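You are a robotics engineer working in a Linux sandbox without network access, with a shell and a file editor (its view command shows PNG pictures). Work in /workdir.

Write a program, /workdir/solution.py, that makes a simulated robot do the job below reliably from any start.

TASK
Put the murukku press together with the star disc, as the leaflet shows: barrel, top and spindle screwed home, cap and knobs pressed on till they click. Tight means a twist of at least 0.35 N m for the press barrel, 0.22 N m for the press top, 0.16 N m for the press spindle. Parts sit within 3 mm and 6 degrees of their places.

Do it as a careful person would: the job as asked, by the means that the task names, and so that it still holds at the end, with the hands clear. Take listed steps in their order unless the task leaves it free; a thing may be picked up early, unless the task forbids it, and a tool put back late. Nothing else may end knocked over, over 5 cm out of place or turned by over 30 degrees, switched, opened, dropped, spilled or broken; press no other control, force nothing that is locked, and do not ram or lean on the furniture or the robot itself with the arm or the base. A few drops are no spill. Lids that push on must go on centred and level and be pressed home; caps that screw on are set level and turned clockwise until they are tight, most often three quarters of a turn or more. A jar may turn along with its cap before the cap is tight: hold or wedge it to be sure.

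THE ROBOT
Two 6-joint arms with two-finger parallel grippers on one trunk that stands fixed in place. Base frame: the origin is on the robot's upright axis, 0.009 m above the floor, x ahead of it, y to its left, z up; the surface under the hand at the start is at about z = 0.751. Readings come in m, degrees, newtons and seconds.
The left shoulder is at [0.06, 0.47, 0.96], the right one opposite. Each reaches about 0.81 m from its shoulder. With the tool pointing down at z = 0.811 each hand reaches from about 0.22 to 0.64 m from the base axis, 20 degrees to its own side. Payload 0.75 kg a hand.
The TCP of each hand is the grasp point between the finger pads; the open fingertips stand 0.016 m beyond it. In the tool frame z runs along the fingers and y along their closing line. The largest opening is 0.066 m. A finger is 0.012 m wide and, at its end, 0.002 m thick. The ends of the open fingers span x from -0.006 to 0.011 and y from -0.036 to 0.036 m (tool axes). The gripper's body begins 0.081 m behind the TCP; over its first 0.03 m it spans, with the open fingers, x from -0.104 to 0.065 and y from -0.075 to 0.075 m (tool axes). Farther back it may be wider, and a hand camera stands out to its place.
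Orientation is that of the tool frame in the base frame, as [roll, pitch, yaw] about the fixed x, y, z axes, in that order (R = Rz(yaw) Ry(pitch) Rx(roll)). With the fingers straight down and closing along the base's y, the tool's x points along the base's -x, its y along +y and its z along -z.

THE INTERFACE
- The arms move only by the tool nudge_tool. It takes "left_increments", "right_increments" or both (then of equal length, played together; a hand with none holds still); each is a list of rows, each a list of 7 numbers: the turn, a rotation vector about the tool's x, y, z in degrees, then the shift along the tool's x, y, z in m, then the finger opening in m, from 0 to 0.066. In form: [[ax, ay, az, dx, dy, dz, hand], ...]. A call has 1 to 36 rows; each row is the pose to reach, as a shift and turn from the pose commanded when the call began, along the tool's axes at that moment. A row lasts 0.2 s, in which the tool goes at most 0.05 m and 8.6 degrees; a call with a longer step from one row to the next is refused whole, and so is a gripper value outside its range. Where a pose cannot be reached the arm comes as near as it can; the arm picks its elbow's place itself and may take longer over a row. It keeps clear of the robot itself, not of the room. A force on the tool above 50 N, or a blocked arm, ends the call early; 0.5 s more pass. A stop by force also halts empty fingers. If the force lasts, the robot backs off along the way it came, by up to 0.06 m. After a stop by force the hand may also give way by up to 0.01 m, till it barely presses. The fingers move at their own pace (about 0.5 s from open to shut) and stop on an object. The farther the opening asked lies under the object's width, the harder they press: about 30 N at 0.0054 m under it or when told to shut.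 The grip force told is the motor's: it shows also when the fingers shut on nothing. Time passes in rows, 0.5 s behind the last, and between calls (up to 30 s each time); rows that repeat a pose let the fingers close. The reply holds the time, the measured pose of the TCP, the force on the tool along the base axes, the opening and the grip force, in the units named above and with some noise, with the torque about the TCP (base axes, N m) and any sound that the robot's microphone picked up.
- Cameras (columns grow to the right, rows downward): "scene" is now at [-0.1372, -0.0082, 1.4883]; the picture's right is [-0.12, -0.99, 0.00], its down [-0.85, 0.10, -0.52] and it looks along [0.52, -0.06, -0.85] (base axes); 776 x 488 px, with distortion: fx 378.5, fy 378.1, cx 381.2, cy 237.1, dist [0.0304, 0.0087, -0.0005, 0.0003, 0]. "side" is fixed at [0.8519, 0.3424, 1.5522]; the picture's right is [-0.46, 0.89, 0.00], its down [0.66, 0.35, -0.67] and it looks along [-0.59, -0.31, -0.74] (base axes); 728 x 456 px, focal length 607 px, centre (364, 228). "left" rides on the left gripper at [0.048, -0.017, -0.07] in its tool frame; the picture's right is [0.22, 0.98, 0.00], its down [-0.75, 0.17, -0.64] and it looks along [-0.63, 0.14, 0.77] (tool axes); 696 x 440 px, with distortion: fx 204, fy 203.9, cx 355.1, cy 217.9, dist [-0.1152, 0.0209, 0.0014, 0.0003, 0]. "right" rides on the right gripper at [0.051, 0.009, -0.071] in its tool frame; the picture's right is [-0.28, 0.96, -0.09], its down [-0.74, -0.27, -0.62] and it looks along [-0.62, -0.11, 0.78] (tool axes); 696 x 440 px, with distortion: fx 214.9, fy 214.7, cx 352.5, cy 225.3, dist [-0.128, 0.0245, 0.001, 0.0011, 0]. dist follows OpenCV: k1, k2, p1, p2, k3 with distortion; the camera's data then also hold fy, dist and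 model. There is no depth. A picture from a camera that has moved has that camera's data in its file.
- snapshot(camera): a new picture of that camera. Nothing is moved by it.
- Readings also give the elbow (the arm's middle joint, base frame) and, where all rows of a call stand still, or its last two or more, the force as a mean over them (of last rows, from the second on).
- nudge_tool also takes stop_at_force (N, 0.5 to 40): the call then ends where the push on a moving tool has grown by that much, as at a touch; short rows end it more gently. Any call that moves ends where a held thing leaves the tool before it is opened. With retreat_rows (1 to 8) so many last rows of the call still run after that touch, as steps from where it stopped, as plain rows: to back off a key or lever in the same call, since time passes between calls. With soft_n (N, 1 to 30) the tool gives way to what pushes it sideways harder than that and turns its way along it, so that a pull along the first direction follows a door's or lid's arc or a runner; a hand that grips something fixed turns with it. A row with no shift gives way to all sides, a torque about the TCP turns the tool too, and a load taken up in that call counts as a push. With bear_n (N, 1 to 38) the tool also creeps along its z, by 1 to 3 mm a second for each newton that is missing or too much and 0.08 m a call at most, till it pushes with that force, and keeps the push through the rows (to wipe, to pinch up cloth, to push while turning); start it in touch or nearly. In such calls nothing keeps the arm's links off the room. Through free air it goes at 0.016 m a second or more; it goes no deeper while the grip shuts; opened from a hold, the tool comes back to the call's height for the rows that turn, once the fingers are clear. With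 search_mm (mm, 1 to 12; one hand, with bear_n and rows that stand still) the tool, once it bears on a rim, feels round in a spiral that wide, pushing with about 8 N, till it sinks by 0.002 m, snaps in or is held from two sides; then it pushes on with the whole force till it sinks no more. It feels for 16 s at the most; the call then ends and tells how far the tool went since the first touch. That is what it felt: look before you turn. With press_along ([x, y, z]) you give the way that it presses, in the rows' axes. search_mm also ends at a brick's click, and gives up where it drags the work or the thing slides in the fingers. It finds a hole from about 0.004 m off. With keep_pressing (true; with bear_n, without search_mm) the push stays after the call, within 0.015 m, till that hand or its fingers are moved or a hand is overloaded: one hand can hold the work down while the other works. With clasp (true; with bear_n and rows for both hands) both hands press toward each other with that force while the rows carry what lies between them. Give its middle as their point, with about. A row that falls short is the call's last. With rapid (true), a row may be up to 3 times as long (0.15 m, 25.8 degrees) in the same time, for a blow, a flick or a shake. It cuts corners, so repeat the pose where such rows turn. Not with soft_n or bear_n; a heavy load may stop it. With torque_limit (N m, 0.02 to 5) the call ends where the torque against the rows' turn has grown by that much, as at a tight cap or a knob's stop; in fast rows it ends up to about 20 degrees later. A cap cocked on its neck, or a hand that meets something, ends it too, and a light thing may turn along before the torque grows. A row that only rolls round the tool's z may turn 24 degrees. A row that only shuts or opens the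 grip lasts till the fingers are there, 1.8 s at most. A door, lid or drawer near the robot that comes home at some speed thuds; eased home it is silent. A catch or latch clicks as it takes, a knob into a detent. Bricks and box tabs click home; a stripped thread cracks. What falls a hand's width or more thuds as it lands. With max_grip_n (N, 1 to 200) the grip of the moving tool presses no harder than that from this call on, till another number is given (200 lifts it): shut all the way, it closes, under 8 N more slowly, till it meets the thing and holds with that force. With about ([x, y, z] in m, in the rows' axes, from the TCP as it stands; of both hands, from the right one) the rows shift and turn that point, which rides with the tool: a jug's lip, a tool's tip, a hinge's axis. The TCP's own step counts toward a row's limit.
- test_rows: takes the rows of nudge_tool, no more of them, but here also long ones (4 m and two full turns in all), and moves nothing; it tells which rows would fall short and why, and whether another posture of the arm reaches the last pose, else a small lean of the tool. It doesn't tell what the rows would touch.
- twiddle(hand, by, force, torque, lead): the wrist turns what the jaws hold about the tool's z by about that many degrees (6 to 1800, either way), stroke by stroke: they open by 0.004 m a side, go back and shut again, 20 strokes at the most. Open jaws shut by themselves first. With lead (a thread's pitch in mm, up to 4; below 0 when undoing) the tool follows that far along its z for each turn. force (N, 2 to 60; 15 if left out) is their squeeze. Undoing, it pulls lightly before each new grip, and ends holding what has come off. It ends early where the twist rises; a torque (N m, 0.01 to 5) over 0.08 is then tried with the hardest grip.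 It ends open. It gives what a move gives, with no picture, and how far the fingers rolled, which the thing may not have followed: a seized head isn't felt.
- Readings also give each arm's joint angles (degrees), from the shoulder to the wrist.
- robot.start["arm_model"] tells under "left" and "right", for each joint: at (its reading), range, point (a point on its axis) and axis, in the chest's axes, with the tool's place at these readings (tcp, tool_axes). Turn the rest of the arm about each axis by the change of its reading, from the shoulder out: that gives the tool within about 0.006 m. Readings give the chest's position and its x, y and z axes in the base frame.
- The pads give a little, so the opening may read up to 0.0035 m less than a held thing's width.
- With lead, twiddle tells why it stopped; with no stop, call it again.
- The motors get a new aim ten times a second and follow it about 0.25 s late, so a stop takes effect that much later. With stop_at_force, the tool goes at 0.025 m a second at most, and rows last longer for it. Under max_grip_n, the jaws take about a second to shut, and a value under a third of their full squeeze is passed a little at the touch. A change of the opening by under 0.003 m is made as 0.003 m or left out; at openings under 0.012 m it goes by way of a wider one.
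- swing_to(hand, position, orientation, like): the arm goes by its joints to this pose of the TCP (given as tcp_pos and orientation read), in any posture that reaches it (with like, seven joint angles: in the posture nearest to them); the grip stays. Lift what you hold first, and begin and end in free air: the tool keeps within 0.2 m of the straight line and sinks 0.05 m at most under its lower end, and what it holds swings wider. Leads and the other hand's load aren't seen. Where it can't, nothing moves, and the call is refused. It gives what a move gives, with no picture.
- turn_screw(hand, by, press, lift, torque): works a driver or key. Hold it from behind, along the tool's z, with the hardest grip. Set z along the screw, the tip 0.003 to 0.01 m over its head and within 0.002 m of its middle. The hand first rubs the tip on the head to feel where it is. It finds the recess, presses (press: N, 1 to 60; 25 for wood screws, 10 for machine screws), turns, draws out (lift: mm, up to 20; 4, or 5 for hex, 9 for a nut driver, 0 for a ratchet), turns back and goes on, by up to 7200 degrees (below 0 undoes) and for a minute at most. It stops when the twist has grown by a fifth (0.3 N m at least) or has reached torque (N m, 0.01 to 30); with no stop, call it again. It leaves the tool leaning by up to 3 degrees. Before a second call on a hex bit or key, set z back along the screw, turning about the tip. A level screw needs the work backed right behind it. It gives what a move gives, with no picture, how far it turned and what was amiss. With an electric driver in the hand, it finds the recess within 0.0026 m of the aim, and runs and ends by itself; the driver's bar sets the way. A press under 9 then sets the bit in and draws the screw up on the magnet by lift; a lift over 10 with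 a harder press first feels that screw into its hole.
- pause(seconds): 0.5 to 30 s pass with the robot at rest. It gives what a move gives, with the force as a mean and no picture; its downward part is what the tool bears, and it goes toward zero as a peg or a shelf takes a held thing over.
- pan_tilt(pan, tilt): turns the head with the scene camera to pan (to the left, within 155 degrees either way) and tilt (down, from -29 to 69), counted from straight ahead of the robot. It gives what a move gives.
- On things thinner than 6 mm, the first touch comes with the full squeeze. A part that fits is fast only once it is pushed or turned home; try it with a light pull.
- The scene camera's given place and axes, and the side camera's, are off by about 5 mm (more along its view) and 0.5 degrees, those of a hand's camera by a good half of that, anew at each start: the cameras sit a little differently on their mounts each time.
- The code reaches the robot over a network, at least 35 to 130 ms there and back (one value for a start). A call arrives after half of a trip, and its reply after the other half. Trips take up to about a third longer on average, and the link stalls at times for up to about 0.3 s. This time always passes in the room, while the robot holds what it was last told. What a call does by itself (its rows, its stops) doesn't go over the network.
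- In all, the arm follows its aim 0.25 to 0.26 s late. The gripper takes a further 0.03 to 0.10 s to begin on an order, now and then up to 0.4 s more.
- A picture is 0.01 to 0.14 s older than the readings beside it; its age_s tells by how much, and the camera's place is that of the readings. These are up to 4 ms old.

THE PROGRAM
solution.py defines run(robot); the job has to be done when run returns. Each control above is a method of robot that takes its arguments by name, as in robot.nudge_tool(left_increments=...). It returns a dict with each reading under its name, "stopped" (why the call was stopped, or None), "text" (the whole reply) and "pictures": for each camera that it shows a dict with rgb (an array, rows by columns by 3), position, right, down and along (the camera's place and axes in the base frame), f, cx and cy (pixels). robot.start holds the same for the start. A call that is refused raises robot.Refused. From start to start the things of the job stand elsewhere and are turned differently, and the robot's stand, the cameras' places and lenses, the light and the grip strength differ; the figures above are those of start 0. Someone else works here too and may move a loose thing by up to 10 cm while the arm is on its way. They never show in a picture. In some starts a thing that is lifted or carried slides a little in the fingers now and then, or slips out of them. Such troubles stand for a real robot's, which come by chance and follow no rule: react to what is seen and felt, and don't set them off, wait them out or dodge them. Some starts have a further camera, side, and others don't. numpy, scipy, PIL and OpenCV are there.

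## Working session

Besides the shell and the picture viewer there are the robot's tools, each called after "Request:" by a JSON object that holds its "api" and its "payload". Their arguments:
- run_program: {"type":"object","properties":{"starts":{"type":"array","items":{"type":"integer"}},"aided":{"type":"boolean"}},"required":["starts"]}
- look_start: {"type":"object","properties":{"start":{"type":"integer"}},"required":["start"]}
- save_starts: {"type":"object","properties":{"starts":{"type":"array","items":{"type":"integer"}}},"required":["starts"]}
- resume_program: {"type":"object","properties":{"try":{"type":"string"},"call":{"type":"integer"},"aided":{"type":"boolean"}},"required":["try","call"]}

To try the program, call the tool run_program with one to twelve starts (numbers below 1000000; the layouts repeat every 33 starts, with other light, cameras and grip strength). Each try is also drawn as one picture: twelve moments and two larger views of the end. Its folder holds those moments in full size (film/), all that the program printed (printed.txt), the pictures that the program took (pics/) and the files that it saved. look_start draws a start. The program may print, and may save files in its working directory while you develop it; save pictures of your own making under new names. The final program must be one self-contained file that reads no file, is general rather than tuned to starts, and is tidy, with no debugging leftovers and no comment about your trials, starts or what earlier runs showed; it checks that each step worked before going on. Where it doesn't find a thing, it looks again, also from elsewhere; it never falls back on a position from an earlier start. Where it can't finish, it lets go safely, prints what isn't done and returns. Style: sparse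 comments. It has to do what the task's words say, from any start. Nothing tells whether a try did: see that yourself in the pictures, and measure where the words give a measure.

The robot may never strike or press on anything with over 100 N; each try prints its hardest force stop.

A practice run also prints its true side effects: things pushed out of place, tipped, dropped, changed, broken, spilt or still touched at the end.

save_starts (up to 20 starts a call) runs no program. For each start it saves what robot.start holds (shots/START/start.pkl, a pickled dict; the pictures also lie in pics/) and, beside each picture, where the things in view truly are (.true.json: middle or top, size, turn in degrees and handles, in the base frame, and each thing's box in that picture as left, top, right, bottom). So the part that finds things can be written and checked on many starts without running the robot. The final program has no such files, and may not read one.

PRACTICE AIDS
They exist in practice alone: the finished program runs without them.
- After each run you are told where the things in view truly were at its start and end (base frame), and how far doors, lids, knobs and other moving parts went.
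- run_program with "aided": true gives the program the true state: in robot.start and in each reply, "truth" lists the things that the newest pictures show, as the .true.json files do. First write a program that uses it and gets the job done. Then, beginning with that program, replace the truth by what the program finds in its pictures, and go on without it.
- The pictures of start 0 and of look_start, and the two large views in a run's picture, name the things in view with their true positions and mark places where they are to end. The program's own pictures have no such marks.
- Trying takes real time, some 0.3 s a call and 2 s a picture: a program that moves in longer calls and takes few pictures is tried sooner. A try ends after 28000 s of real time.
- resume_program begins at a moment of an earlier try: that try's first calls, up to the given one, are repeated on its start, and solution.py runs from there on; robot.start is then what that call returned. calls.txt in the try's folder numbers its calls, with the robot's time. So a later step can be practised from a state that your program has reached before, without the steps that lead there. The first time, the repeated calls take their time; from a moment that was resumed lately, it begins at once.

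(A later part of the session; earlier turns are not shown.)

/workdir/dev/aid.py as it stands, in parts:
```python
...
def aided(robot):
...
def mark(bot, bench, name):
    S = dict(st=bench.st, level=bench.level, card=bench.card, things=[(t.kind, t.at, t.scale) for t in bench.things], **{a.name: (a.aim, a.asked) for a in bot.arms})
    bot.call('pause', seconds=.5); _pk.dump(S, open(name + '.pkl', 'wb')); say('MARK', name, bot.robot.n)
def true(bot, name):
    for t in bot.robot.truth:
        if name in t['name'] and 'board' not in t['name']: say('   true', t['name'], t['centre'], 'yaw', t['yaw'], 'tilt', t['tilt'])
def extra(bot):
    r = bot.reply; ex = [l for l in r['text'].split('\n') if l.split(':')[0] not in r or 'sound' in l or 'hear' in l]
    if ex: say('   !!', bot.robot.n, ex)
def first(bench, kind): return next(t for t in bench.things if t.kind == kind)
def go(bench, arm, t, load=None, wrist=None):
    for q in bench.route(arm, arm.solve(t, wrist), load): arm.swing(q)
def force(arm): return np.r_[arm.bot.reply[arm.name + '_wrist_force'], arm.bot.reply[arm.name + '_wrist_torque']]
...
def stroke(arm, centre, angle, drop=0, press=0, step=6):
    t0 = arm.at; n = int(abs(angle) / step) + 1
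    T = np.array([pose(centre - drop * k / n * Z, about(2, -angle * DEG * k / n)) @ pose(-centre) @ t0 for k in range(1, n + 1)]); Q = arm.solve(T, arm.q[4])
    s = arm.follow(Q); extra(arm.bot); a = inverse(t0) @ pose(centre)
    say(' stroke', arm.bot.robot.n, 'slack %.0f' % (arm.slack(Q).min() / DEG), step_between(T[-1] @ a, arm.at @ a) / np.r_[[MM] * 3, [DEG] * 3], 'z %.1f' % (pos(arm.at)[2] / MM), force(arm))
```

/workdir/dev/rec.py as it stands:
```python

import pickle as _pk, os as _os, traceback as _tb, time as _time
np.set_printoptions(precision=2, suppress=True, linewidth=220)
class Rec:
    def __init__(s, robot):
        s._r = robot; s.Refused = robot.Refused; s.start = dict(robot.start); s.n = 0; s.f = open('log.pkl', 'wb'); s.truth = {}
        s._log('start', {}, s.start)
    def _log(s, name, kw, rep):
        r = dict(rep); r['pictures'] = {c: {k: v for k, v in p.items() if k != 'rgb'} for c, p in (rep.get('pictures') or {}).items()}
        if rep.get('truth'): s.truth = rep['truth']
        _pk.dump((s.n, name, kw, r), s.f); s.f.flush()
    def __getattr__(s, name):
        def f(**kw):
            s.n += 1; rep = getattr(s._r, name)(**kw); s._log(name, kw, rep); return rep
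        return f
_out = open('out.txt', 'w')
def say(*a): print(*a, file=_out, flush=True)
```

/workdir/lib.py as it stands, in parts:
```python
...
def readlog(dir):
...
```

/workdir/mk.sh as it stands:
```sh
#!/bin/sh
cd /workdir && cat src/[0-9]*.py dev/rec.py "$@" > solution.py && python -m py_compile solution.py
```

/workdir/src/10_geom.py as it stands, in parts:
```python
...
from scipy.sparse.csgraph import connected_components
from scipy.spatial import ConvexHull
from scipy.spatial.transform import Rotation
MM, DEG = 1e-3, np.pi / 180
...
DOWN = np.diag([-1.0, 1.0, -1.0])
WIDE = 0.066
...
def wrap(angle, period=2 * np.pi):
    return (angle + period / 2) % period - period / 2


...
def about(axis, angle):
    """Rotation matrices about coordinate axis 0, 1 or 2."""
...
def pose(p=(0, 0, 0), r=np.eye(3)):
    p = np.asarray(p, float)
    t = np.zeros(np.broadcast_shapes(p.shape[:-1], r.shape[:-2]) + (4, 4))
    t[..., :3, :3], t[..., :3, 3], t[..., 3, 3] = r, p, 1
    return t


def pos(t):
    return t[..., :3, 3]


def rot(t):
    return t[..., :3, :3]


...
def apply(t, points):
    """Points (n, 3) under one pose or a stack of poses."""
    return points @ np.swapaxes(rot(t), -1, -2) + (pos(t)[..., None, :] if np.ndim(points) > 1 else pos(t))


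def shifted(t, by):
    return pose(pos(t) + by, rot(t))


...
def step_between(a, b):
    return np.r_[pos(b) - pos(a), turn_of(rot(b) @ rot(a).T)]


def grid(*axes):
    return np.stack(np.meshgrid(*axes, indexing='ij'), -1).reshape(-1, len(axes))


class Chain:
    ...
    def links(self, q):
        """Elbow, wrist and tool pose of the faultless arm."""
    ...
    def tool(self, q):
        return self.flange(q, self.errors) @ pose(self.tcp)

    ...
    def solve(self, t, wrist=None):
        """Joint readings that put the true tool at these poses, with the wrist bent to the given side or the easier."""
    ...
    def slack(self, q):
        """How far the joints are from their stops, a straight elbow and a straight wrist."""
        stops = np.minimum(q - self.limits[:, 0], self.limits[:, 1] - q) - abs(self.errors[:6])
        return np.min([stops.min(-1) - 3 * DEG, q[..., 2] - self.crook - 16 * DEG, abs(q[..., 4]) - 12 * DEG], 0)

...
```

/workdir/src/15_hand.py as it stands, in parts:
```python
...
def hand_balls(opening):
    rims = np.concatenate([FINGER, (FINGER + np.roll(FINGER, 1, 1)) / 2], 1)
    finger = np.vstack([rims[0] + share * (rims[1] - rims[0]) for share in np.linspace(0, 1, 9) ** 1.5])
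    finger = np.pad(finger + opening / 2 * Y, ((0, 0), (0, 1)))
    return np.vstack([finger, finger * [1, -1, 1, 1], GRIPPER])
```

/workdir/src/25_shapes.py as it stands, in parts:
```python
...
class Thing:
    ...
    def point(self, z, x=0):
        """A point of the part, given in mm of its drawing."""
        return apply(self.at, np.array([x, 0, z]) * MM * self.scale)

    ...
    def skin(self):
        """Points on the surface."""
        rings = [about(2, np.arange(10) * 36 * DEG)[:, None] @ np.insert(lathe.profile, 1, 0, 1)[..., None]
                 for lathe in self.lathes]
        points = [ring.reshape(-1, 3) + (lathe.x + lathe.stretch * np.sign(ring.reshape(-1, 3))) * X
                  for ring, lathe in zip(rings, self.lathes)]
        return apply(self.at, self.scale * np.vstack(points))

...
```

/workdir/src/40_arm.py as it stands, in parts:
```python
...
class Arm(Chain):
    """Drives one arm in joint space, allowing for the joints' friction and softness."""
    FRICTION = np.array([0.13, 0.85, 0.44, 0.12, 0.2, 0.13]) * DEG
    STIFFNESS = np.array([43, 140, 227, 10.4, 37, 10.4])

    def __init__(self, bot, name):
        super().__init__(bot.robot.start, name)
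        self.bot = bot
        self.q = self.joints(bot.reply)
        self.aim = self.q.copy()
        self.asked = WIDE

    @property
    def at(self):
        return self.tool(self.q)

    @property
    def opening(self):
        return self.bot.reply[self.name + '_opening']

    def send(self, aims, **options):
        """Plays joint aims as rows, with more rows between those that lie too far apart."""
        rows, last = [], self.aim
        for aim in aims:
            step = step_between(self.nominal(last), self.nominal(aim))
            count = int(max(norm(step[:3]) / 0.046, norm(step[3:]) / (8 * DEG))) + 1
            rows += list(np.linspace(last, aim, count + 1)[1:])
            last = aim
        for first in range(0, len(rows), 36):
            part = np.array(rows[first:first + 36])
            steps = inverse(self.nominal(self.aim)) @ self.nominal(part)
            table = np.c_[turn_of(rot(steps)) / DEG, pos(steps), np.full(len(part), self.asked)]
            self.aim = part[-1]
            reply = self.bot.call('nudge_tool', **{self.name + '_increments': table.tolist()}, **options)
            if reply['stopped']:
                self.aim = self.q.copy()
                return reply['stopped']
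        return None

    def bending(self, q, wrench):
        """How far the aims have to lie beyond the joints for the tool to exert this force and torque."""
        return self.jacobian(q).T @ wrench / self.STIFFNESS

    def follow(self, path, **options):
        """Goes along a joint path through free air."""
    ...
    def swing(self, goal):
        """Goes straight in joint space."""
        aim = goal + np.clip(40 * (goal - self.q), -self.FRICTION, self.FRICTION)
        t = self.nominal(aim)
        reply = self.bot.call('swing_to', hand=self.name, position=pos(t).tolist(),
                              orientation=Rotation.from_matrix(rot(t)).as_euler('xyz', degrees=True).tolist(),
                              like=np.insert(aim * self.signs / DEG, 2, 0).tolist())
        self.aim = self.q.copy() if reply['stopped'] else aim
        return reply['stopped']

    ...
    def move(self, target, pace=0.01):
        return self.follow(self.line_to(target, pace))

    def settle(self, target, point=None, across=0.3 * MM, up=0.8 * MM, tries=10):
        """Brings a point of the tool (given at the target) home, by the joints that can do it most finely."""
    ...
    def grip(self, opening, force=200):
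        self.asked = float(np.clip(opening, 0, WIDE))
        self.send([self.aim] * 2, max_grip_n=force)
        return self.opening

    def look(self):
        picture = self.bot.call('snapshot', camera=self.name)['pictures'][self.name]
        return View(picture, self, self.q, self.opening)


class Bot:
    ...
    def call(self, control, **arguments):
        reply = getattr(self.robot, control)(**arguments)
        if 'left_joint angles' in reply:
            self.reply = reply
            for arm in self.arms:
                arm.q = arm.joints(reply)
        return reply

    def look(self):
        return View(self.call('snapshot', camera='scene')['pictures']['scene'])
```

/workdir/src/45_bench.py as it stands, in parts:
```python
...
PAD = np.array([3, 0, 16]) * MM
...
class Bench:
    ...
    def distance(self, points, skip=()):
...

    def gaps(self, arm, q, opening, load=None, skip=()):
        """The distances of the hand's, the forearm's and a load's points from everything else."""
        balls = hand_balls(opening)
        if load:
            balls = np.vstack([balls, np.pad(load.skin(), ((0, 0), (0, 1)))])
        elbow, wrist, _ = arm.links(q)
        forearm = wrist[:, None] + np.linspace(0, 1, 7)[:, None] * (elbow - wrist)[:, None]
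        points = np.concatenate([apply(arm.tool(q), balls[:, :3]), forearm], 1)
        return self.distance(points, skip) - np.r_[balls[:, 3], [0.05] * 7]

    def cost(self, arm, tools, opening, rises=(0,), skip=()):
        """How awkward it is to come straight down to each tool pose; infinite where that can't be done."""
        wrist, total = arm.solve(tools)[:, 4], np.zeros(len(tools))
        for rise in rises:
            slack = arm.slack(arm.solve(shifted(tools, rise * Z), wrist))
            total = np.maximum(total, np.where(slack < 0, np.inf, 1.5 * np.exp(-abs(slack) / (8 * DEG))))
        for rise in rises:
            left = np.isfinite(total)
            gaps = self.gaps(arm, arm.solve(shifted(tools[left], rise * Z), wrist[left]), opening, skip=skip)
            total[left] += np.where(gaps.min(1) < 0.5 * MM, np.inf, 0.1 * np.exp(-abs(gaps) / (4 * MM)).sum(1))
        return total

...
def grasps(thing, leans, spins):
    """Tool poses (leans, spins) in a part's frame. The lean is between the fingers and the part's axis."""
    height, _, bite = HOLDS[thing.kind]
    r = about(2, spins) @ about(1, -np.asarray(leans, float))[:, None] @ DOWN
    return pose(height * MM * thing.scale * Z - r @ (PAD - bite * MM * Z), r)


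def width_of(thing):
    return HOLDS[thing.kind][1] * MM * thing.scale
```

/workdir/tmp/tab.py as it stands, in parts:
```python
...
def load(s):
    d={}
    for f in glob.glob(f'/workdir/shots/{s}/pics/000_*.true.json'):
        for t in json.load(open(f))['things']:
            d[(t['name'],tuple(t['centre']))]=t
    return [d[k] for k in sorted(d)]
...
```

```bash
cd /workdir && tail -2 runs/010_start0/calls.txt; python - <<'EOF'
from lib import *
L=readlog('runs/010_start0')
for (n,name,kw,r),p in zip(L[1:],L):
    if name=='swing_to': h=kw['hand']; print(n,'%.1f'%(r['clock']-p[3].get('clock',0)),np.array(kw['like']),np.array(r[h+'_joint angles'])-kw['like'],[l for l in r['text'].split('\n') if l.split(':')[0] not in r])
print(L[-2][3]['left_joint angles'])
EOF
sed -i 's/^def say(\*a): print(\*a, file=_out, flush=True)/def _fmt(x): return "%.3g" % x if isinstance(x, (float, np.floating)) else "(" + " ".join(map(_fmt, x)) + ")" if isinstance(x, (tuple, list)) else str(x)\ndef say(*a): print(*map(_fmt, a), file=_out, flush=True)/' dev/rec.py
sed -i "s/and 'board' not in t\['name'\]: say/and 'board' not in t['name'] and t['name'][:3] not in ('rib', 'pin'): say/" dev/aid.py
cp runs/010_start2/barrel.pkl tmp/resume.pkl
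cat >> dev/aid.py <<'EOF'
def arc(bench, arm, thing, lean):
    spins = np.arange(0, 360, 5) * DEG; T = pose(pos(thing.at)) @ grasps(thing, [lean * DEG], spins)[0]; c = bench.cost(arm, T, min(width_of(thing) + .012, WIDE)); ok = np.isfinite(c) & (arm.solve(T)[:, 4] > 0)
    s = wrap(spins[ok]) / DEG; say('arc', lean, s.min(), s.max(), len(s)); return s.min(), s.max()
def at_spin(thing, lean, spin): return pose(pos(thing.at)) @ grasps(thing, [lean * DEG], np.atleast_1d(spin) * DEG)[0]
def tr(bot, *names): say('    ', *[(t['name'].split()[-1], *[round(c * 1000) for c in t['centre']], 'yaw', t['yaw'], 'tilt', t['tilt']) for n in names for t in bot.robot.truth if t['name'].endswith(n)])
EOF
cat > dev/e5.py <<'EOF'
def run(robot):
    robot, bot, bench = aided(robot); stand = first(bench, 'stand'); barrel = first(bench, 'barrel'); arm = bot.arms[0]
    barrel.at = pose(stand.point(74))
    for lean in (0, 10, 20, 40, 30): lo, hi = arc(bench, arm, barrel, lean)
    lo += 10; hi -= 10
    go(bench, arm, shifted(at_spin(barrel, lean, hi)[0], .04 * Z)); arm.move(at_spin(barrel, lean, hi)[0])
    for k in range(8):
        t = at_spin(barrel, lean, hi)[0]; arm.settle(t, across=MM, up=2 * MM, tries=3); arm.grip(0, 12); say('grip', arm.opening, bot.reply['left_gripper_force'])
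        for j in range(3): stroke(arm, pos(barrel.at), (hi - lo) / 3, 1 * MM); tr(bot, 'barrel', 'stand')
        arm.grip(.061); arm.follow(arm.solve(at_spin(barrel, lean, np.linspace(lo, hi, 20)), 1)); tr(bot, 'barrel', 'stand')
    mark(bot, bench, 'screwed')
EOF
./mk.sh dev/aid.py dev/e5.py
```

```text
63 57.0 s nudge_tool
64 57.0 s snapshot
1 1.9 [ -8.59 -22.19   0.   108.19   3.27  95.04  -9.66] [ 0.29  1.19  0.   -0.29 -0.07 -0.04  0.16] []
2 1.9 [ -7.94 -24.12   0.   109.85   0.55  93.01 -11.2 ] [ 0.04  1.72  0.   -0.45 -0.05 -0.01  0.2 ] []
4 2.3 [ 54.06  24.32   0.   106.56 -19.82  58.84 117.51] [-0.36  0.28  0.    0.44  0.62  0.66 -0.71] []
16 18.7 [52.26 42.23  0.   49.01  5.71 71.17 -9.24] [ 0.24  0.47  0.    0.99 -0.41 -0.27  0.44] []
17 0.9 [52.26 43.78  0.   58.59  5.93 60.53 -9.74] [ 0.04  0.52  0.   -0.29 -0.13  0.47  0.14] []
46 1.0 [52.85 42.08  0.   50.09  5.96 70.22 -9.49] [ 0.05  2.82  0.    1.01  0.14 -0.32 -0.41] []
47 2.2 [ 44.13  15.28   0.   106.01 -41.94  66.49 108.06] [ 0.07  2.12  0.   -0.31  0.54  0.11 -0.16] []
48 0.9 [ 44.39  23.61   0.   109.27 -45.73  59.71 116.2 ] [-0.09  0.19  0.   -0.47  0.53  0.49 -0.3 ] []
[44.3, 23.9, 0.0, 109.4, -45.1, 59.3, 116.4]
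```

Request:
{"api": "resume_program", "payload": {"try": "010_start2", "call": 97, "aided": true}}

```text
start 2: the program ran to its end; ended at 272 s after 72 calls; force stops 0; side effects: the hand isn't clear of mp barrel; picture: runs/011_start2/film.png
truly, at the start (base frame, m): press stand middle [0.43, 0.033, 0.804], turned -79.0 degrees; star disc middle [0.346, 0.22, 0.786], turned -72.0 degrees; press piston middle [0.436, 0.278, 0.811], turned 55.0 degrees; cross handle middle [0.559, -0.28, 0.786], turned -8.0 degrees; press barrel middle [0.373, 0.413, 0.793], turned 32.0 degrees; press top middle [0.445, 0.168, 0.791], turned -19.0 degrees; press spindle middle [0.437, -0.359, 0.776], turned 157.0 degrees; spindle cap middle [0.344, -0.042, 0.772], turned 151.0 degrees; wooden knob middle [0.33, 0.07, 0.778], turned 172.0 degrees; wooden knob middle [0.561, -0.172, 0.786], turned -122.0 degrees; pinhole disc middle [0.334, 0.288, 0.786], turned -80.0 degrees; disc board middle [0.393, 0.225, 0.776], turned -80.0 degrees; ribbon disc middle [0.359, 0.145, 0.786], turned -80.0 degrees; murukku leaflet middle [0.607, 0.163, 0.899], turned -81.0 degrees; spindle board middle [0.483, -0.198, 0.785], turned -92.0 degrees
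truly, at the end (base frame, m): press stand middle [0.43, 0.033, 0.804], turned -80.0 degrees; star disc middle [0.43, 0.033, 0.831], turned 165.0 degrees; press piston middle [0.436, 0.278, 0.811], turned 55.0 degrees; cross handle middle [0.559, -0.28, 0.786], turned -8.0 degrees; press barrel middle [0.43, 0.033, 0.869], turned -92.0 degrees; press top middle [0.445, 0.168, 0.791], turned -19.0 degrees; press spindle middle [0.437, -0.359, 0.776], turned 157.0 degrees; spindle cap middle [0.344, -0.042, 0.772], turned 151.0 degrees; wooden knob middle [0.33, 0.07, 0.778], turned 172.0 degrees; wooden knob middle [0.561, -0.172, 0.786], turned -122.0 degrees; ribbon disc middle [0.359, 0.145, 0.786], turned -80.0 degrees; murukku leaflet middle [0.607, 0.163, 0.899], turned -81.0 degrees; disc board middle [0.393, 0.225, 0.776], turned -80.0 degrees; spindle board middle [0.483, -0.198, 0.785], turned -92.0 degrees; pinhole disc middle [0.334, 0.288, 0.786], turned -80.0 degrees; flowered water bottle middle [0.789, 0.133, 0.903], turned -113.0 degrees
truly, parts that move: press lever turns from 0 (shut) to 140 (open) degrees: -0 at the start, -0 to -0 on the way, -0 at the end; press plate turns from 0 (shut) to 112 (open) degrees: -0 at the start, -0 to -0 on the way, -0 at the end
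```

```bash
cd /workdir && cat runs/011*/out.txt | cut -c1-220
```

```text
arc 0 -180 175 69
arc 10 -150 50 41
arc 20 -145 45 39
arc 40 -140 40 37
arc 30 -140 40 37
grip 0.049 9.8
 stroke 9 slack 20 [ 0.   -0.74  0.67 -0.26 -0.21  0.35] z 894.6 [  8.1  -11.7   -0.2    0.19  -0.02   0.14]
     (barrel 430 33 875 yaw 36 tilt 0) (stand 430 33 804 yaw -79 tilt 0)
 stroke 10 slack 25 [-0.67  0.25  1.45  0.06  0.09 -0.18] z 895.1 [-9.3   7.2  -0.5  -0.03 -0.22  0.09]
     (barrel 430 33 875 yaw -16 tilt 0) (stand 430 33 804 yaw -80 tilt 0)
 stroke 11 slack 16 [-0.26 -0.48  0.85 -0.17  0.05 -0.05] z 894.9 [-18.1   11.7    0.6   -0.35  -0.26   0.14]
     (barrel 430 33 875 yaw -69 tilt 0) (stand 430 33 804 yaw -80 tilt 0)
     (barrel 430 33 875 yaw -70 tilt 0) (stand 430 33 804 yaw -80 tilt 0)
grip 0.0481 9.5
 stroke 19 slack 19 [ 0.22 -0.38  0.25  0.13 -0.12  0.12] z 892.9 [  8.5  -12.1    0.2    0.22   0.02   0.1 ]
     (barrel 430 33 874 yaw -124 tilt 0) (stand 430 33 804 yaw -80 tilt 0)
 stroke 20 slack 24 [-0.47 -0.53  0.93 -0.51 -0.   -0.49] z 892.8 [-9.4   7.3   0.5  -0.23 -0.29  0.13]
     (barrel 430 33 874 yaw -178 tilt 0) (stand 430 33 804 yaw -80 tilt 0)
 stroke 21 slack 17 [-0.75 -0.69  0.75 -0.01  0.36  0.29] z 892.6 [-15.1   11.1    0.2   -0.28  -0.23   0.16]
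     (barrel 430 33 874 yaw 129 tilt 0) (stand 430 33 804 yaw -80 tilt 0)
     (barrel 430 33 874 yaw 128 tilt 0) (stand 430 33 804 yaw -80 tilt 0)
grip 0.0484 9.8
 stroke 27 slack 20 [ 0.67 -0.1  -0.74 -0.07 -0.37  0.  ] z 892.4 [  7.3  -11.4   -0.5    0.14  -0.02   0.05]
     (barrel 430 33 874 yaw 77 tilt 0) (stand 430 33 804 yaw -80 tilt 0)
 stroke 28 slack 25 [-0.8   0.57  0.91  0.12  0.25 -0.13] z 892.3 [-6.3   4.9   0.2  -0.02 -0.33  0.08]
     (barrel 430 33 873 yaw 26 tilt 0) (stand 430 33 804 yaw -80 tilt 0)
 stroke 29 slack 16 [ 0.13 -0.6   0.59 -0.15  0.05  0.31] z 891.9 [-15.9   11.3   -0.2   -0.25  -0.29   0.12]
     (barrel 430 33 873 yaw -25 tilt 0) (stand 430 33 804 yaw -80 tilt 0)
     (barrel 430 33 873 yaw -25 tilt 0) (stand 430 33 804 yaw -80 tilt 0)
grip 0.0488 9.8
 stroke 37 slack 19 [ 0.21 -0.4   0.08 -0.01 -0.17 -0.18] z 896.9 [  7.3  -11.5   -2.     0.05   0.03   0.13]
     (barrel 430 33 873 yaw -78 tilt 0) (stand 430 33 804 yaw -80 tilt 0)
 stroke 38 slack 25 [-0.61  0.74  0.59  0.13  0.12 -0.09] z 896.5 [-11.3    9.4    0.1   -0.06  -0.35   0.1 ]
     (barrel 430 33 873 yaw -128 tilt 0) (stand 430 33 804 yaw -80 tilt 0)
 stroke 39 slack 17 [ 0.01 -0.64  0.96 -0.27  0.09  0.76] z 896.4 [-15.8   10.1    0.1   -0.1   -0.02   0.21]
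     (barrel 430 33 872 yaw 180 tilt 0) (stand 430 33 804 yaw -80 tilt 0)
     (barrel 430 33 872 yaw 179 tilt 0) (stand 430 33 804 yaw -80 tilt 0)
grip 0.049 9.7
 stroke 44 slack 20 [ 0.14 -0.47  0.15 -0.09  0.02  0.28] z 892.1 [  6.6  -10.7    0.3    0.23   0.02   0.13]
     (barrel 430 33 872 yaw 127 tilt 0) (stand 430 33 804 yaw -80 tilt 0)
 stroke 45 slack 25 [-0.11 -0.59  0.89 -0.47 -0.33  0.01] z 892.0 [-7.    4.7  -0.2  -0.15 -0.21  0.13]
     (barrel 430 33 872 yaw 74 tilt 0) (stand 430 33 804 yaw -80 tilt 0)
 stroke 46 slack 17 [-0.17 -0.59  0.4   0.18  0.07 -0.17] z 891.4 [-15.7   10.5   -0.2   -0.23  -0.2    0.2 ]
     (barrel 430 33 871 yaw 20 tilt 0) (stand 430 33 804 yaw -80 tilt 0)
     (barrel 430 33 871 yaw 20 tilt 0) (stand 430 33 804 yaw -80 tilt 0)
grip 0.0481 10.2
 stroke 51 slack 20 [ 0.04 -0.73  0.37 -0.23 -0.34  0.25] z 890.6 [  6.9  -11.3   -0.4    0.18   0.01   0.15]
     (barrel 430 33 871 yaw -34 tilt 0) (stand 430 33 804 yaw -80 tilt 0)
 stroke 52 slack 24 [-0.28 -0.73  0.82 -0.41 -0.23 -0.12] z 890.4 [-8.5   4.7  -0.9  -0.12 -0.36  0.12]
     (barrel 430 33 871 yaw -88 tilt 0) (stand 430 33 804 yaw -80 tilt 0)
 stroke 53 slack 17 [-0.23 -0.73  0.69  0.11  0.23  0.19] z 890.1 [-15.3   10.7   -0.7   -0.31  -0.26   0.21]
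     (barrel 430 33 870 yaw -141 tilt 0) (stand 430 33 804 yaw -80 tilt 0)
     (barrel 430 33 870 yaw -141 tilt 0) (stand 430 33 804 yaw -80 tilt 0)
grip 0.0485 9.4
 stroke 59 slack 19 [ 0.19 -0.2  -0.87  0.16 -0.48  0.65] z 891.9 [  8.6  -12.6    0.2    0.21   0.01   0.1 ]
     (barrel 430 33 870 yaw 168 tilt 0) (stand 430 33 804 yaw -80 tilt 0)
 stroke 60 slack 24 [-0.59  0.06  0.9  -0.31  0.01 -0.2 ] z 891.8 [-9.6   7.4  -0.1  -0.07 -0.27  0.1 ]
     (barrel 430 33 870 yaw 118 tilt 0) (stand 430 33 804 yaw -80 tilt 0)
 stroke 61 slack 17 [-0.31 -0.72  0.77  0.    0.3  -0.16] z 891.6 [-16.9   10.7   -0.7   -0.19  -0.27   0.18]
     (barrel 430 33 870 yaw 66 tilt 0) (stand 430 33 804 yaw -80 tilt 0)
     (barrel 430 33 870 yaw 66 tilt 0) (stand 430 33 804 yaw -80 tilt 0)
grip 0.0487 10.2
 stroke 66 slack 19 [-0.15 -0.2  -0.15  0.09 -0.17  0.32] z 891.6 [  6.5  -12.1    0.3    0.25   0.07   0.14]
     (barrel 430 33 869 yaw 13 tilt 0) (stand 430 33 804 yaw -80 tilt 0)
 stroke 67 slack 24 [-0.47 -0.52  0.58 -0.38  0.23 -0.5 ] z 891.1 [-10.1    7.4   -0.3   -0.16  -0.19   0.12]
     (barrel 430 33 869 yaw -39 tilt 0) (stand 430 33 804 yaw -80 tilt 0)
 stroke 68 slack 16 [-0.27 -0.75  0.73  0.    0.06  0.31] z 890.9 [-16.6    9.5    1.4   -0.19  -0.12   0.18]
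     (barrel 430 33 869 yaw -92 tilt 0) (stand 430 33 804 yaw -80 tilt 0)
     (barrel 430 33 869 yaw -92 tilt 0) (stand 430 33 804 yaw -80 tilt 0)
MARK screwed 72
```

```bash
cd /workdir && tail -1 runs/011_start2/calls.txt; cp runs/011_start2/screwed.pkl tmp/resume.pkl
cat > dev/e5.py <<'EOF'
def run(robot):
    robot, bot, bench = aided(robot); stand = first(bench, 'stand'); barrel = first(bench, 'barrel'); arm = bot.arms[0]
    lean, lo, hi = 30, -130, 30
    for f, plan in ((12, [20] * 7), (20, [3] * 6), (200, [2] * 9)):
        t = at_spin(barrel, lean, hi)[0]; arm.settle(t, across=MM, up=2 * MM, tries=3); arm.grip(0, f); say('grip', arm.opening, bot.reply['left_gripper_force'])
        for a in plan:
            arm.held_aim = arm.aim
            if a > 10: stroke(arm, pos(barrel.at), a)
            else:
                T = pose(pos(barrel.at), about(2, -a * DEG)) @ pose(-pos(barrel.at)) @ t; arm.send([arm.aim + arm.solve(T, 1) - arm.solve(t, 1)] * 5); extra(bot); say(step_between(t, arm.at) / np.r_[[MM] * 3, [DEG] * 3], force(arm))
            tr(bot, 'barrel', 'stand')
        arm.grip(.061); arm.follow(arm.solve(at_spin(barrel, lean, np.linspace(hi - sum(plan), -30, 20)), 1)); hi = -30
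    mark(bot, bench, 'tight')
EOF
./mk.sh dev/aid.py dev/e5.py
```

```text
169 272.1 s pause
```

Request:
{"api": "resume_program", "payload": {"try": "011_start2", "call": 169, "aided": true}}

```text
start 2: the program ran to its end; ended at 340 s after 40 calls; force stops 0; side effects: mp barrel is still touched; picture: runs/012_start2/film.png
truly, at the start (base frame, m): press stand middle [0.43, 0.033, 0.804], turned -79.0 degrees; star disc middle [0.346, 0.22, 0.786], turned -72.0 degrees; press piston middle [0.436, 0.278, 0.811], turned 55.0 degrees; cross handle middle [0.559, -0.28, 0.786], turned -8.0 degrees; press barrel middle [0.373, 0.413, 0.793], turned 32.0 degrees; press top middle [0.445, 0.168, 0.791], turned -19.0 degrees; press spindle middle [0.437, -0.359, 0.776], turned 157.0 degrees; spindle cap middle [0.344, -0.042, 0.772], turned 151.0 degrees; wooden knob middle [0.33, 0.07, 0.778], turned 172.0 degrees; wooden knob middle [0.561, -0.172, 0.786], turned -122.0 degrees; pinhole disc middle [0.334, 0.288, 0.786], turned -80.0 degrees; disc board middle [0.393, 0.225, 0.776], turned -80.0 degrees; ribbon disc middle [0.359, 0.145, 0.786], turned -80.0 degrees; murukku leaflet middle [0.607, 0.163, 0.899], turned -81.0 degrees; spindle board middle [0.483, -0.198, 0.785], turned -92.0 degrees
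truly, at the end (base frame, m): press stand middle [0.43, 0.037, 0.804], turned -111.0 degrees; star disc middle [0.43, 0.037, 0.83], turned 133.0 degrees; press piston middle [0.436, 0.278, 0.811], turned 56.0 degrees; cross handle middle [0.559, -0.28, 0.786], turned -8.0 degrees; press barrel middle [0.43, 0.037, 0.869], turned -179.0 degrees; press top middle [0.445, 0.168, 0.791], turned -19.0 degrees; press spindle middle [0.437, -0.359, 0.776], turned 157.0 degrees; spindle cap middle [0.344, -0.042, 0.772], turned 151.0 degrees; wooden knob middle [0.33, 0.07, 0.778], turned 172.0 degrees; wooden knob middle [0.561, -0.172, 0.786], turned -122.0 degrees; ribbon disc middle [0.359, 0.146, 0.786], turned -80.0 degrees; murukku leaflet middle [0.607, 0.163, 0.899], turned -81.0 degrees; disc board middle [0.393, 0.225, 0.776], turned -80.0 degrees; spindle board middle [0.483, -0.198, 0.785], turned -92.0 degrees; pinhole disc middle [0.334, 0.288, 0.786], turned -80.0 degrees; flowered water bottle middle [0.789, 0.133, 0.903], turned -113.0 degrees
```

```bash
cd /workdir && cat runs/012*/out.txt | tr -s ' ' | sed -z 's/\n (barrel/ (b/g; s/ tilt 0//g' | cut -c1-220
```

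```text
grip 0.0488 9.4
 stroke 4 slack 19 [-0.11 0.25 -0.51 0.1 0.02 0.49] z 894.4 [ 7.9 -14. 2.2 0.27 0.03 0.17] (b 430 33 869 yaw -111) (stand 430 33 804 yaw -80)
 stroke 5 slack 27 [ 0.23 -0.31 -0.45 -0.07 -0.09 -0.13] z 894.0 [ 7.8 -14.5 0.4 0.29 0.03 0.14] (b 430 33 869 yaw -131) (stand 430 33 804 yaw -80)
 stroke 6 slack 30 [-0.42 -0.09 -1.01 -0.29 -0.08 -0.02] z 893.0 [ 4.2 -5.8 -2.1 -0.16 -0.05 -0.02] (b 430 33 869 yaw -138) (stand 430 33 804 yaw -80)
 stroke 7 slack 24 [-0.8 -1.39 -0.51 -0.26 0.57 0.75] z 892.5 [ 9.3 -15.1 -0.5 0.33 -0.02 0.4 ] (b 428 33 869 yaw -145) (stand 428 33 804 yaw -83)
 stroke 8 slack 25 [-3.36 -1.37 0.36 0.23 -0.14 -0.75] z 892.8 [-9.1 4.9 0.9 -0.15 -0.31 0.28] (b 424 38 869 yaw -153) (stand 423 38 804 yaw -91)
 stroke 9 slack 32 [-3.52 -2.73 0.39 -0.02 0.43 -0.99] z 893.3 [-5.4 -1.1 0.6 0.1 0.12 0.01] (b 422 43 869 yaw -159 tilt 1) (stand 422 43 804 yaw -97 tilt 1)
 stroke 10 slack 26 [-4.47 1.47 -0.26 0.37 0.68 0.11] z 893.1 [-20.4 11.2 -0.3 -0.19 -0.1 0.33] (b 424 51 869 yaw -167) (stand 424 51 804 yaw -105)
grip 0.0448 19.6
[ 8.33 3.66 -0.44 0.2 -0.39 -1.93] [7.7 0.2 3.1 0.2 0.21 0.01] (b 426 44 869 yaw -166) (stand 426 44 804 yaw -104)
[ 9.5 2.07 -1.06 0.13 -0.66 -4.88] [ 9.2 -2.2 6.5 0.17 0.18 0.01] (b 426 44 869 yaw -167) (stand 426 44 804 yaw -105)
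[ 9.91 1.45 -1.41 -0.11 -0.81 -7.33] [11.7 -5.6 5.1 0.22 0.2 0.06] (b 426 44 869 yaw -167) (stand 426 44 804 yaw -105)
[ 9.14 0.76 -1.75 -0.62 -1.16 -10.39] [10. -2.7 2.6 -0.1 0.07 0.04] (b 426 44 869 yaw -168) (stand 426 44 804 yaw -105)
[ 9.06 -0.1 -1.71 -0.93 -1.46 -13.11] [11.4 -7.7 3.9 0.25 0.29 0.18] (b 426 44 869 yaw -168) (stand 426 44 804 yaw -105)
[ 9.35 -1.17 -1.85 -1.33 -2.16 -15.86] [12.6 -8.2 2.3 0.33 0.16 0.21] (b 426 44 869 yaw -169) (stand 426 44 804 yaw -105)
grip 0.047 32.8
[ 4.22 2.83 0.01 0.5 0.09 -1.57] [6.5 3.3 3.4 0.19 0.06 0.04] (b 427 40 869 yaw -170 tilt 1) (stand 426 41 804 yaw -106 tilt 1)
[ 5.28 1.71 -0.44 0.29 -0.02 -3.38] [8.2 0. 8.7 0.41 0.19 0.21] (b 428 40 869 yaw -172) (stand 428 40 804 yaw -107)
[ 5.92 1.24 -0.38 0.09 -0.38 -5.08] [10. -1.8 6.1 0.26 0.22 0.1 ] (b 428 39 869 yaw -173) (stand 428 39 804 yaw -108)
[ 6.14 0.47 -0.76 -0.16 -0.16 -6.98] [ 9.1 -3. 7. 0.4 0.1 0.31] (b 429 39 869 yaw -174) (stand 429 39 804 yaw -109)
[ 6.3 -0.09 -0.83 -0.15 -0.29 -8.56] [11.5 -5.7 5.8 0.3 0.14 0.29] (b 429 38 869 yaw -176) (stand 429 38 804 yaw -109)
[ 6. -0.01 -0.98 -0.65 -0.61 -10.76] [ 7.4 0.7 3.6 -0.05 -0.1 0.26] (b 429 38 869 yaw -177) (stand 429 38 804 yaw -109)
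[ 5.74 -0.24 -0.97 -0.63 -0.88 -12.36] [ 9.3 -3. 4.7 0.25 0.09 0.3 ] (b 429 38 868 yaw -177) (stand 429 38 804 yaw -110)
[ 5.81 -0.78 -1.15 -0.67 -1.17 -14.08] [12. -6.4 5.5 0.26 0.16 0.34] (b 430 37 868 yaw -178) (stand 430 37 804 yaw -111)
[ 5.8 -1.08 -1.29 -1.2 -1.68 -16.04] [ 9.5 -6.5 4.2 0.23 0.04 0.43] (b 430 37 868 yaw -179) (stand 430 37 804 yaw -111)
MARK tight 40
```

```bash
cd /workdir && cat > dev/e5.py <<'EOF'
U = np.r_[[MM] * 3, [DEG] * 3]
def run(robot):
    robot, bot, bench = aided(robot); stand = first(bench, 'stand'); barrel = first(bench, 'barrel'); arm, hel = bot.arms
    Arm.STIFFNESS = np.array([43, 265, 227, 10.4, 37, 10.4])
    lean, hi = 30, -35
    arm.follow(arm.solve(at_spin(barrel, lean, np.linspace(30, hi, 12)), 1))
    t = at_spin(barrel, lean, hi)[0]; arm.settle(t, across=MM, up=2 * MM, tries=3); arm.grip(0, 10); say('grip', arm.opening, bot.reply['left_gripper_force']); a0, q0, t0 = arm.aim, arm.q, arm.at
    for f in range(0, 40, 4):
        arm.send([a0 + arm.bending(q0, np.r_[0, 0, -f, 0, 0, 0])] * 5); d = step_between(t0, arm.at) / U; say(f, d, force(arm))
        if d[2] < -8: break
    arm.grip(.061); arm.follow([arm.q]); arm.move(t); arm.settle(t, across=MM, up=2 * MM, tries=4); tr(bot, 'barrel', 'stand')
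    hel.grip(0); h = np.arctan2(*(pos(stand.at) - hel.shoulder)[1::-1]); r = about(2, h) @ about(1, -35 * DEG) @ DOWN
    p = stand.point(14.2) - .066 * about(2, h)[:, 0]; T = pose(p - r @ np.array([8, 0, 16]) * MM, r); say('slack', hel.slack(hel.solve(T)) / DEG)
    go(bench, hel, shifted(T, .03 * Z)); hel.move(shifted(T, .003 * Z)); hel.settle(shifted(T, .002 * Z), across=MM, up=2 * MM, tries=3); hel.look(); bot.call('snapshot', camera='side'); a0, q0, t0 = hel.aim, hel.q, hel.at
    for f in range(0, 40, 4):
        hel.send([a0 + hel.bending(q0, np.r_[0, 0, -f, 0, 0, 0])] * 5); d = step_between(t0, hel.at) / U; say('helper', f, d, force(hel))
        if force(hel)[2] > 32: break
    tr(bot, 'barrel', 'stand'); arm.grip(0); a0, q0, t0 = arm.aim, arm.q, arm.at; say('grip', arm.opening, bot.reply['left_gripper_force'])
    for k in range(14):
        T = pose(pos(barrel.at), about(2, -2.5 * k * DEG)) @ pose(-pos(barrel.at)) @ t0
        arm.send([a0 - q0 + arm.solve(T, 1) + arm.bending(q0, np.r_[0, 0, 0, 0, 0, -min(.1 * k, .6)])] * 4) if k else stroke(arm, pos(barrel.at), 40)
        if not k: a0, q0, t0 = arm.aim, arm.q, arm.at
        extra(bot); say(k, step_between(t0, arm.at) / U, force(arm)); tr(bot, 'barrel', 'stand')
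    bot.call('snapshot', camera='side'); arm.grip(.061); tr(bot, 'barrel', 'stand'); arm.move(shifted(arm.at, .05 * Z)); hel.move(shifted(hel.at, .03 * Z)); go(bench, hel, hel.tool(hel.park)); tr(bot, 'barrel', 'stand')
    barrel.at = pose(stand.point(67.1)); mark(bot, bench, 'tight')
EOF
./mk.sh dev/aid.py dev/e5.py
```

```text
(no output)
```

Request:
{"api": "resume_program", "payload": {"try": "011_start2", "call": 169, "aided": true}}

```text
start 2: the program crashed; ended at 292 s after 13 calls; force stops 0; side effects: the hand isn't clear of mp barrel; picture: runs/013_start2/film.png
truly, at the start (base frame, m): press stand middle [0.43, 0.033, 0.804], turned -79.0 degrees; star disc middle [0.346, 0.22, 0.786], turned -72.0 degrees; press piston middle [0.436, 0.278, 0.811], turned 55.0 degrees; cross handle middle [0.559, -0.28, 0.786], turned -8.0 degrees; press barrel middle [0.373, 0.413, 0.793], turned 32.0 degrees; press top middle [0.445, 0.168, 0.791], turned -19.0 degrees; press spindle middle [0.437, -0.359, 0.776], turned 157.0 degrees; spindle cap middle [0.344, -0.042, 0.772], turned 151.0 degrees; wooden knob middle [0.33, 0.07, 0.778], turned 172.0 degrees; wooden knob middle [0.561, -0.172, 0.786], turned -122.0 degrees; pinhole disc middle [0.334, 0.288, 0.786], turned -80.0 degrees; disc board middle [0.393, 0.225, 0.776], turned -80.0 degrees; ribbon disc middle [0.359, 0.145, 0.786], turned -80.0 degrees; murukku leaflet middle [0.607, 0.163, 0.899], turned -81.0 degrees; spindle board middle [0.483, -0.198, 0.785], turned -92.0 degrees
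truly, at the end (base frame, m): press stand middle [0.43, 0.033, 0.804], turned -80.0 degrees; press piston middle [0.436, 0.278, 0.811], turned 55.0 degrees; cross handle middle [0.559, -0.28, 0.786], turned -8.0 degrees; press barrel middle [0.43, 0.033, 0.869], turned -86.0 degrees; press top middle [0.445, 0.168, 0.791], turned -19.0 degrees; press spindle middle [0.437, -0.359, 0.776], turned 157.0 degrees; spindle cap middle [0.344, -0.042, 0.772], turned 151.0 degrees; wooden knob middle [0.33, 0.07, 0.778], turned 172.0 degrees; wooden knob middle [0.561, -0.172, 0.786], turned -122.0 degrees; ribbon disc middle [0.359, 0.145, 0.786], turned -80.0 degrees; murukku leaflet middle [0.607, 0.163, 0.899], turned -81.0 degrees; disc board middle [0.393, 0.225, 0.776], turned -80.0 degrees; spindle board middle [0.483, -0.198, 0.785], turned -92.0 degrees; pinhole disc middle [0.334, 0.288, 0.786], turned -80.0 degrees; flowered water bottle middle [0.789, 0.133, 0.903], turned -113.0 degrees; big kneading bowl middle [0.806, -0.122, 0.822], turned -81.0 degrees
Traceback (most recent call last):
  File "solution.py", line 981, in run
    go(bench, hel, shifted(T, .03 * Z)); hel.move(shifted(T, .003 * Z)); hel.settle(shifted(T, .002 * Z), across=MM, up=2 * MM, tries=3); hel.look(); bot.call('snapshot', camera='side'); a0, q0, t0 = hel.aim, hel.q, hel.at
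    ~~^^^^^^^^^^^^^^^^^^^^^^^^^^^^^^^^^
  File "solution.py", line 917, in go
    for q in bench.route(arm, arm.solve(t, wrist), load): arm.swing(q)
                                                          ~~~~~~~~~^^^
  File "solution.py", line 729, in swing
    reply = self.bot.call('swing_to', hand=self.name, position=pos(t).tolist(),
  File "solution.py", line 777, in call
    reply = getattr(self.robot, control)(**arguments)
  File "solution.py", line 885, in f
    s.n += 1; rep = getattr(s._r, name)(**kw); s._log(name, kw, rep); return rep
                    ~~~~~~~~~~~~~~~~~~~^^^^^^
Refused: it found no way there; nothing moved
```

```bash
cd /workdir && cat runs/013*/out.txt | tr -s ' ' | sed -z 's/\n (barrel/ (b/g; s/ tilt 0//g' | cut -c1-220
```

```text
grip 0.0488 8.2
0 [0. 0. 0. 0. 0. 0.] [ 3.7 -4.4 0.4 -0.11 -0.2 -0.02]
4 [ 0.03 0.2 -0. -0.08 0.12 0.08] [ 8.9 -11.2 0.2 0.12 -0.19 -0.04]
8 [-1.59 1.79 -1.25 0.04 0.69 0.18] [ 9.8 -11.4 2.7 -0.07 -0.22 -0.1 ]
12 [-5.68 4.41 -4.38 0.69 2.03 0.89] [ 8.1 -9.3 4.5 -0.04 -0.09 -0.04]
16 [-8.3 7.02 -8.76 0.78 2.97 1.26] [ 4.8 -5.8 5.4 -0.21 -0.29 -0.07] (b 430 33 869 yaw -86) (stand 430 33 804 yaw -80)
slack 0.792
```

```bash
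cd /workdir && python - <<'EOF'
p='src/40_arm.py'; s=open(p).read()
a=s.index("        reply = self.bot.call('swing_to'"); b=s.index("        self.aim = self.q.copy() if reply")
s=s[:a]+'''        try:
            reply = self.bot.call('swing_to', hand=self.name, position=pos(t).tolist(),
                                  orientation=Rotation.from_matrix(rot(t)).as_euler('xyz', degrees=True).tolist(),
                                  like=np.insert(aim * self.signs / DEG, 2, 0).tolist())
        except self.bot.robot.Refused:
            say('swing refused', self.q / DEG, goal / DEG)
            return self.follow(np.linspace(self.q, goal, int(abs(goal - self.q).max() / (4 * DEG)) + 2)[1:])
'''+s[b:]
s=s.replace("[43, 140, 227","[43, 200, 227")
open(p,'w').write(s)
p='src/45_bench.py'; s=open(p).read()
a=s.index("    def gaps(self"); b=s.index("    def cost(self")
s=s[:a]+'''    def gaps(self, arm, q, opening, load=None, skip=()):
        """The distances of the hand's, the forearm's and a load's points from everything else."""
        points, radii = arm.balls(q, opening, load)
        least = self.distance(points, skip)
        others, sizes = arm.other.balls(np.vstack([arm.other.q, *arm.other.plans]), WIDE)
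        for size in (0, 0.017, 0.03, 0.05):
            tree = cKDTree(others[:, abs(sizes - size) < 0.004].reshape(-1, 3))
            least = np.minimum(least, tree.query(points, distance_upper_bound=0.13)[0] - size - 0.008)
        return least - radii

'''+s[b:]
open(p,'w').write(s)
p='src/40_arm.py'; s=open(p).read()
s=s.replace("    def send(self",'''    @property
    def other(self):
        return self.bot.arms[self.side > 0]

    def balls(self, q, opening, load=None):
        """The centres and radii of balls that make up the hand, its load and the forearm, in each posture."""
        balls = hand_balls(opening)
        if load:
            balls = np.vstack([balls, np.pad(load.skin(), ((0, 0), (0, 1)))])
        elbow, wrist, _ = self.links(q)
        forearm = wrist[:, None] + np.linspace(0, 1, 7)[:, None] * (elbow - wrist)[:, None]
        return np.concatenate([apply(self.tool(q), balls[:, :3]), forearm], 1), np.r_[balls[:, 3], [0.05] * 7]

    def send(self''').replace("        self.asked = WIDE\n","        self.asked = WIDE\n        self.plans = []\n")
open(p,'w').write(s)
p='src/10_geom.py'; s=open(p).read(); open(p,'w').write(s.replace("import ConvexHull","import ConvexHull, cKDTree"))
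EOF
cat >> dev/aid.py <<'EOF'
U = np.r_[[MM] * 3, [DEG] * 3]
def hold_down(bench, hel, stand, F=25):
    bot = hel.bot; hel.grip(0); h = np.arctan2(*(pos(stand.at) - hel.shoulder)[1::-1]); t1 = _time.time()
    spot, head, lean, roll = (grid(np.arange(-90, 91, 30), [-30, 0, 30], [10, 20, 30, 40], np.arange(-150, 151, 30)) * DEG).T
    r = about(2, h + head) @ about(1, -lean) @ DOWN @ about(2, roll); p = stand.point(14.2) - .064 * stand.scale * about(2, h + spot)[..., 0]
    T = pose(p - r @ PAD + .005 * Z, r); c = bench.cost(hel, T, 0, (0, .02)) + lean * 2 + abs(head); i = c.argmin(); say('helper', c[i], np.isfinite(c).sum(), np.array([spot[i], head[i], lean[i], roll[i]]) / DEG, _time.time() - t1); T = T[i]
    go(bench, hel, shifted(T, .02 * Z)); hel.move(T); hel.settle(T, across=MM, up=2 * MM, tries=2); hel.look(); f0 = force(hel); a0, q0, t0 = hel.aim, hel.q, hel.at; say('q', q0 / DEG)
    a0 = a0 + hel.solve(shifted(t0, -.003 * Z), q0[4]) - q0
    for f in range(0, 50, 5):
        hel.send([a0 + hel.bending(q0, np.r_[0, 0, -f, 0, 0, 0])] * 4); d = step_between(t0, hel.at) / U; say('helper', f, d, force(hel) - f0)
        if force(hel)[2] - f0[2] > F: break
EOF
cat > dev/e5.py <<'EOF'
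def run(robot):
    robot, bot, bench = aided(robot); stand = first(bench, 'stand'); barrel = first(bench, 'barrel'); arm, hel = bot.arms
    lean, hi = 30, -15
    arm.follow(arm.solve(at_spin(barrel, lean, np.linspace(30, hi, 12)), 1)); arm.plans = arm.solve(at_spin(barrel, lean, np.linspace(hi, -100, 5)), 1)
    t = at_spin(barrel, lean, hi)[0]; arm.settle(t, across=MM, up=2 * MM, tries=3)
    hold_down(bench, hel, stand)
    tr(bot, 'barrel', 'stand'); arm.grip(0); say('grip', arm.opening, bot.reply['left_gripper_force'])
    s = arm.follow(arm.solve(pose(pos(barrel.at), about(2, -np.arange(2, 70, 2) * DEG)) @ pose(-pos(barrel.at)) @ arm.at, 1), torque_limit=.12); say(s, step_between(t, arm.at) / U, force(arm)); tr(bot, 'barrel', 'stand')
    a0, q0, t0 = arm.aim, arm.q, arm.at
    for k in range(1, 14):
        T = pose(pos(barrel.at), about(2, -2 * k * DEG)) @ pose(-pos(barrel.at)) @ t0
        arm.send([a0 - q0 + arm.solve(T, 1) + arm.bending(q0, np.r_[0, 0, 0, 0, 0, -min(.1 * k, .5)])] * 4)
        extra(bot); say(k, step_between(t0, arm.at) / U, force(arm)); tr(bot, 'barrel', 'stand')
    bot.call('snapshot', camera='side'); arm.grip(.061); say(step_between(t0, arm.at) / U, force(arm)); tr(bot, 'barrel', 'stand'); arm.move(shifted(arm.at, .05 * Z)); hel.follow([hel.q]); hel.move(shifted(hel.at, .02 * Z)); arm.plans = []; go(bench, hel, hel.tool(hel.park)); tr(bot, 'barrel', 'stand')
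    barrel.at = pose(stand.point(67.1)); mark(bot, bench, 'tight')
EOF
./mk.sh dev/aid.py dev/e5.py
```

```text
(no output)
```

Request:
{"api": "resume_program", "payload": {"try": "011_start2", "call": 169, "aided": true}}

```text
start 2: the program ran to its end; ended at 325 s after 37 calls; force stops 0; side effects: the hand isn't clear of mp barrel; picture: runs/014_start2/film.png
truly, at the start (base frame, m): press stand middle [0.43, 0.033, 0.804], turned -79.0 degrees; star disc middle [0.346, 0.22, 0.786], turned -72.0 degrees; press piston middle [0.436, 0.278, 0.811], turned 55.0 degrees; cross handle middle [0.559, -0.28, 0.786], turned -8.0 degrees; press barrel middle [0.373, 0.413, 0.793], turned 32.0 degrees; press top middle [0.445, 0.168, 0.791], turned -19.0 degrees; press spindle middle [0.437, -0.359, 0.776], turned 157.0 degrees; spindle cap middle [0.344, -0.042, 0.772], turned 151.0 degrees; wooden knob middle [0.33, 0.07, 0.778], turned 172.0 degrees; wooden knob middle [0.561, -0.172, 0.786], turned -122.0 degrees; pinhole disc middle [0.334, 0.288, 0.786], turned -80.0 degrees; disc board middle [0.393, 0.225, 0.776], turned -80.0 degrees; ribbon disc middle [0.359, 0.145, 0.786], turned -80.0 degrees; murukku leaflet middle [0.607, 0.163, 0.899], turned -81.0 degrees; spindle board middle [0.483, -0.198, 0.785], turned -92.0 degrees
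truly, at the end (base frame, m): press stand middle [0.419, 0.027, 0.804], turned -96.0 degrees; press piston middle [0.436, 0.278, 0.811], turned 55.0 degrees; cross handle middle [0.559, -0.28, 0.786], turned -8.0 degrees; press barrel middle [0.419, 0.027, 0.869], turned -163.0 degrees; press top middle [0.445, 0.168, 0.791], turned -19.0 degrees; press spindle middle [0.437, -0.359, 0.776], turned 157.0 degrees; spindle cap middle [0.344, -0.042, 0.772], turned 151.0 degrees; wooden knob middle [0.33, 0.07, 0.778], turned 172.0 degrees; wooden knob middle [0.561, -0.172, 0.786], turned -122.0 degrees; ribbon disc middle [0.359, 0.145, 0.786], turned -80.0 degrees; murukku leaflet middle [0.607, 0.163, 0.899], turned -81.0 degrees; disc board middle [0.393, 0.225, 0.776], turned -80.0 degrees; spindle board middle [0.483, -0.198, 0.785], turned -92.0 degrees; pinhole disc middle [0.334, 0.288, 0.786], turned -80.0 degrees; flowered water bottle middle [0.789, 0.133, 0.903], turned -113.0 degrees; big kneading bowl middle [0.806, -0.122, 0.822], turned -81.0 degrees
```

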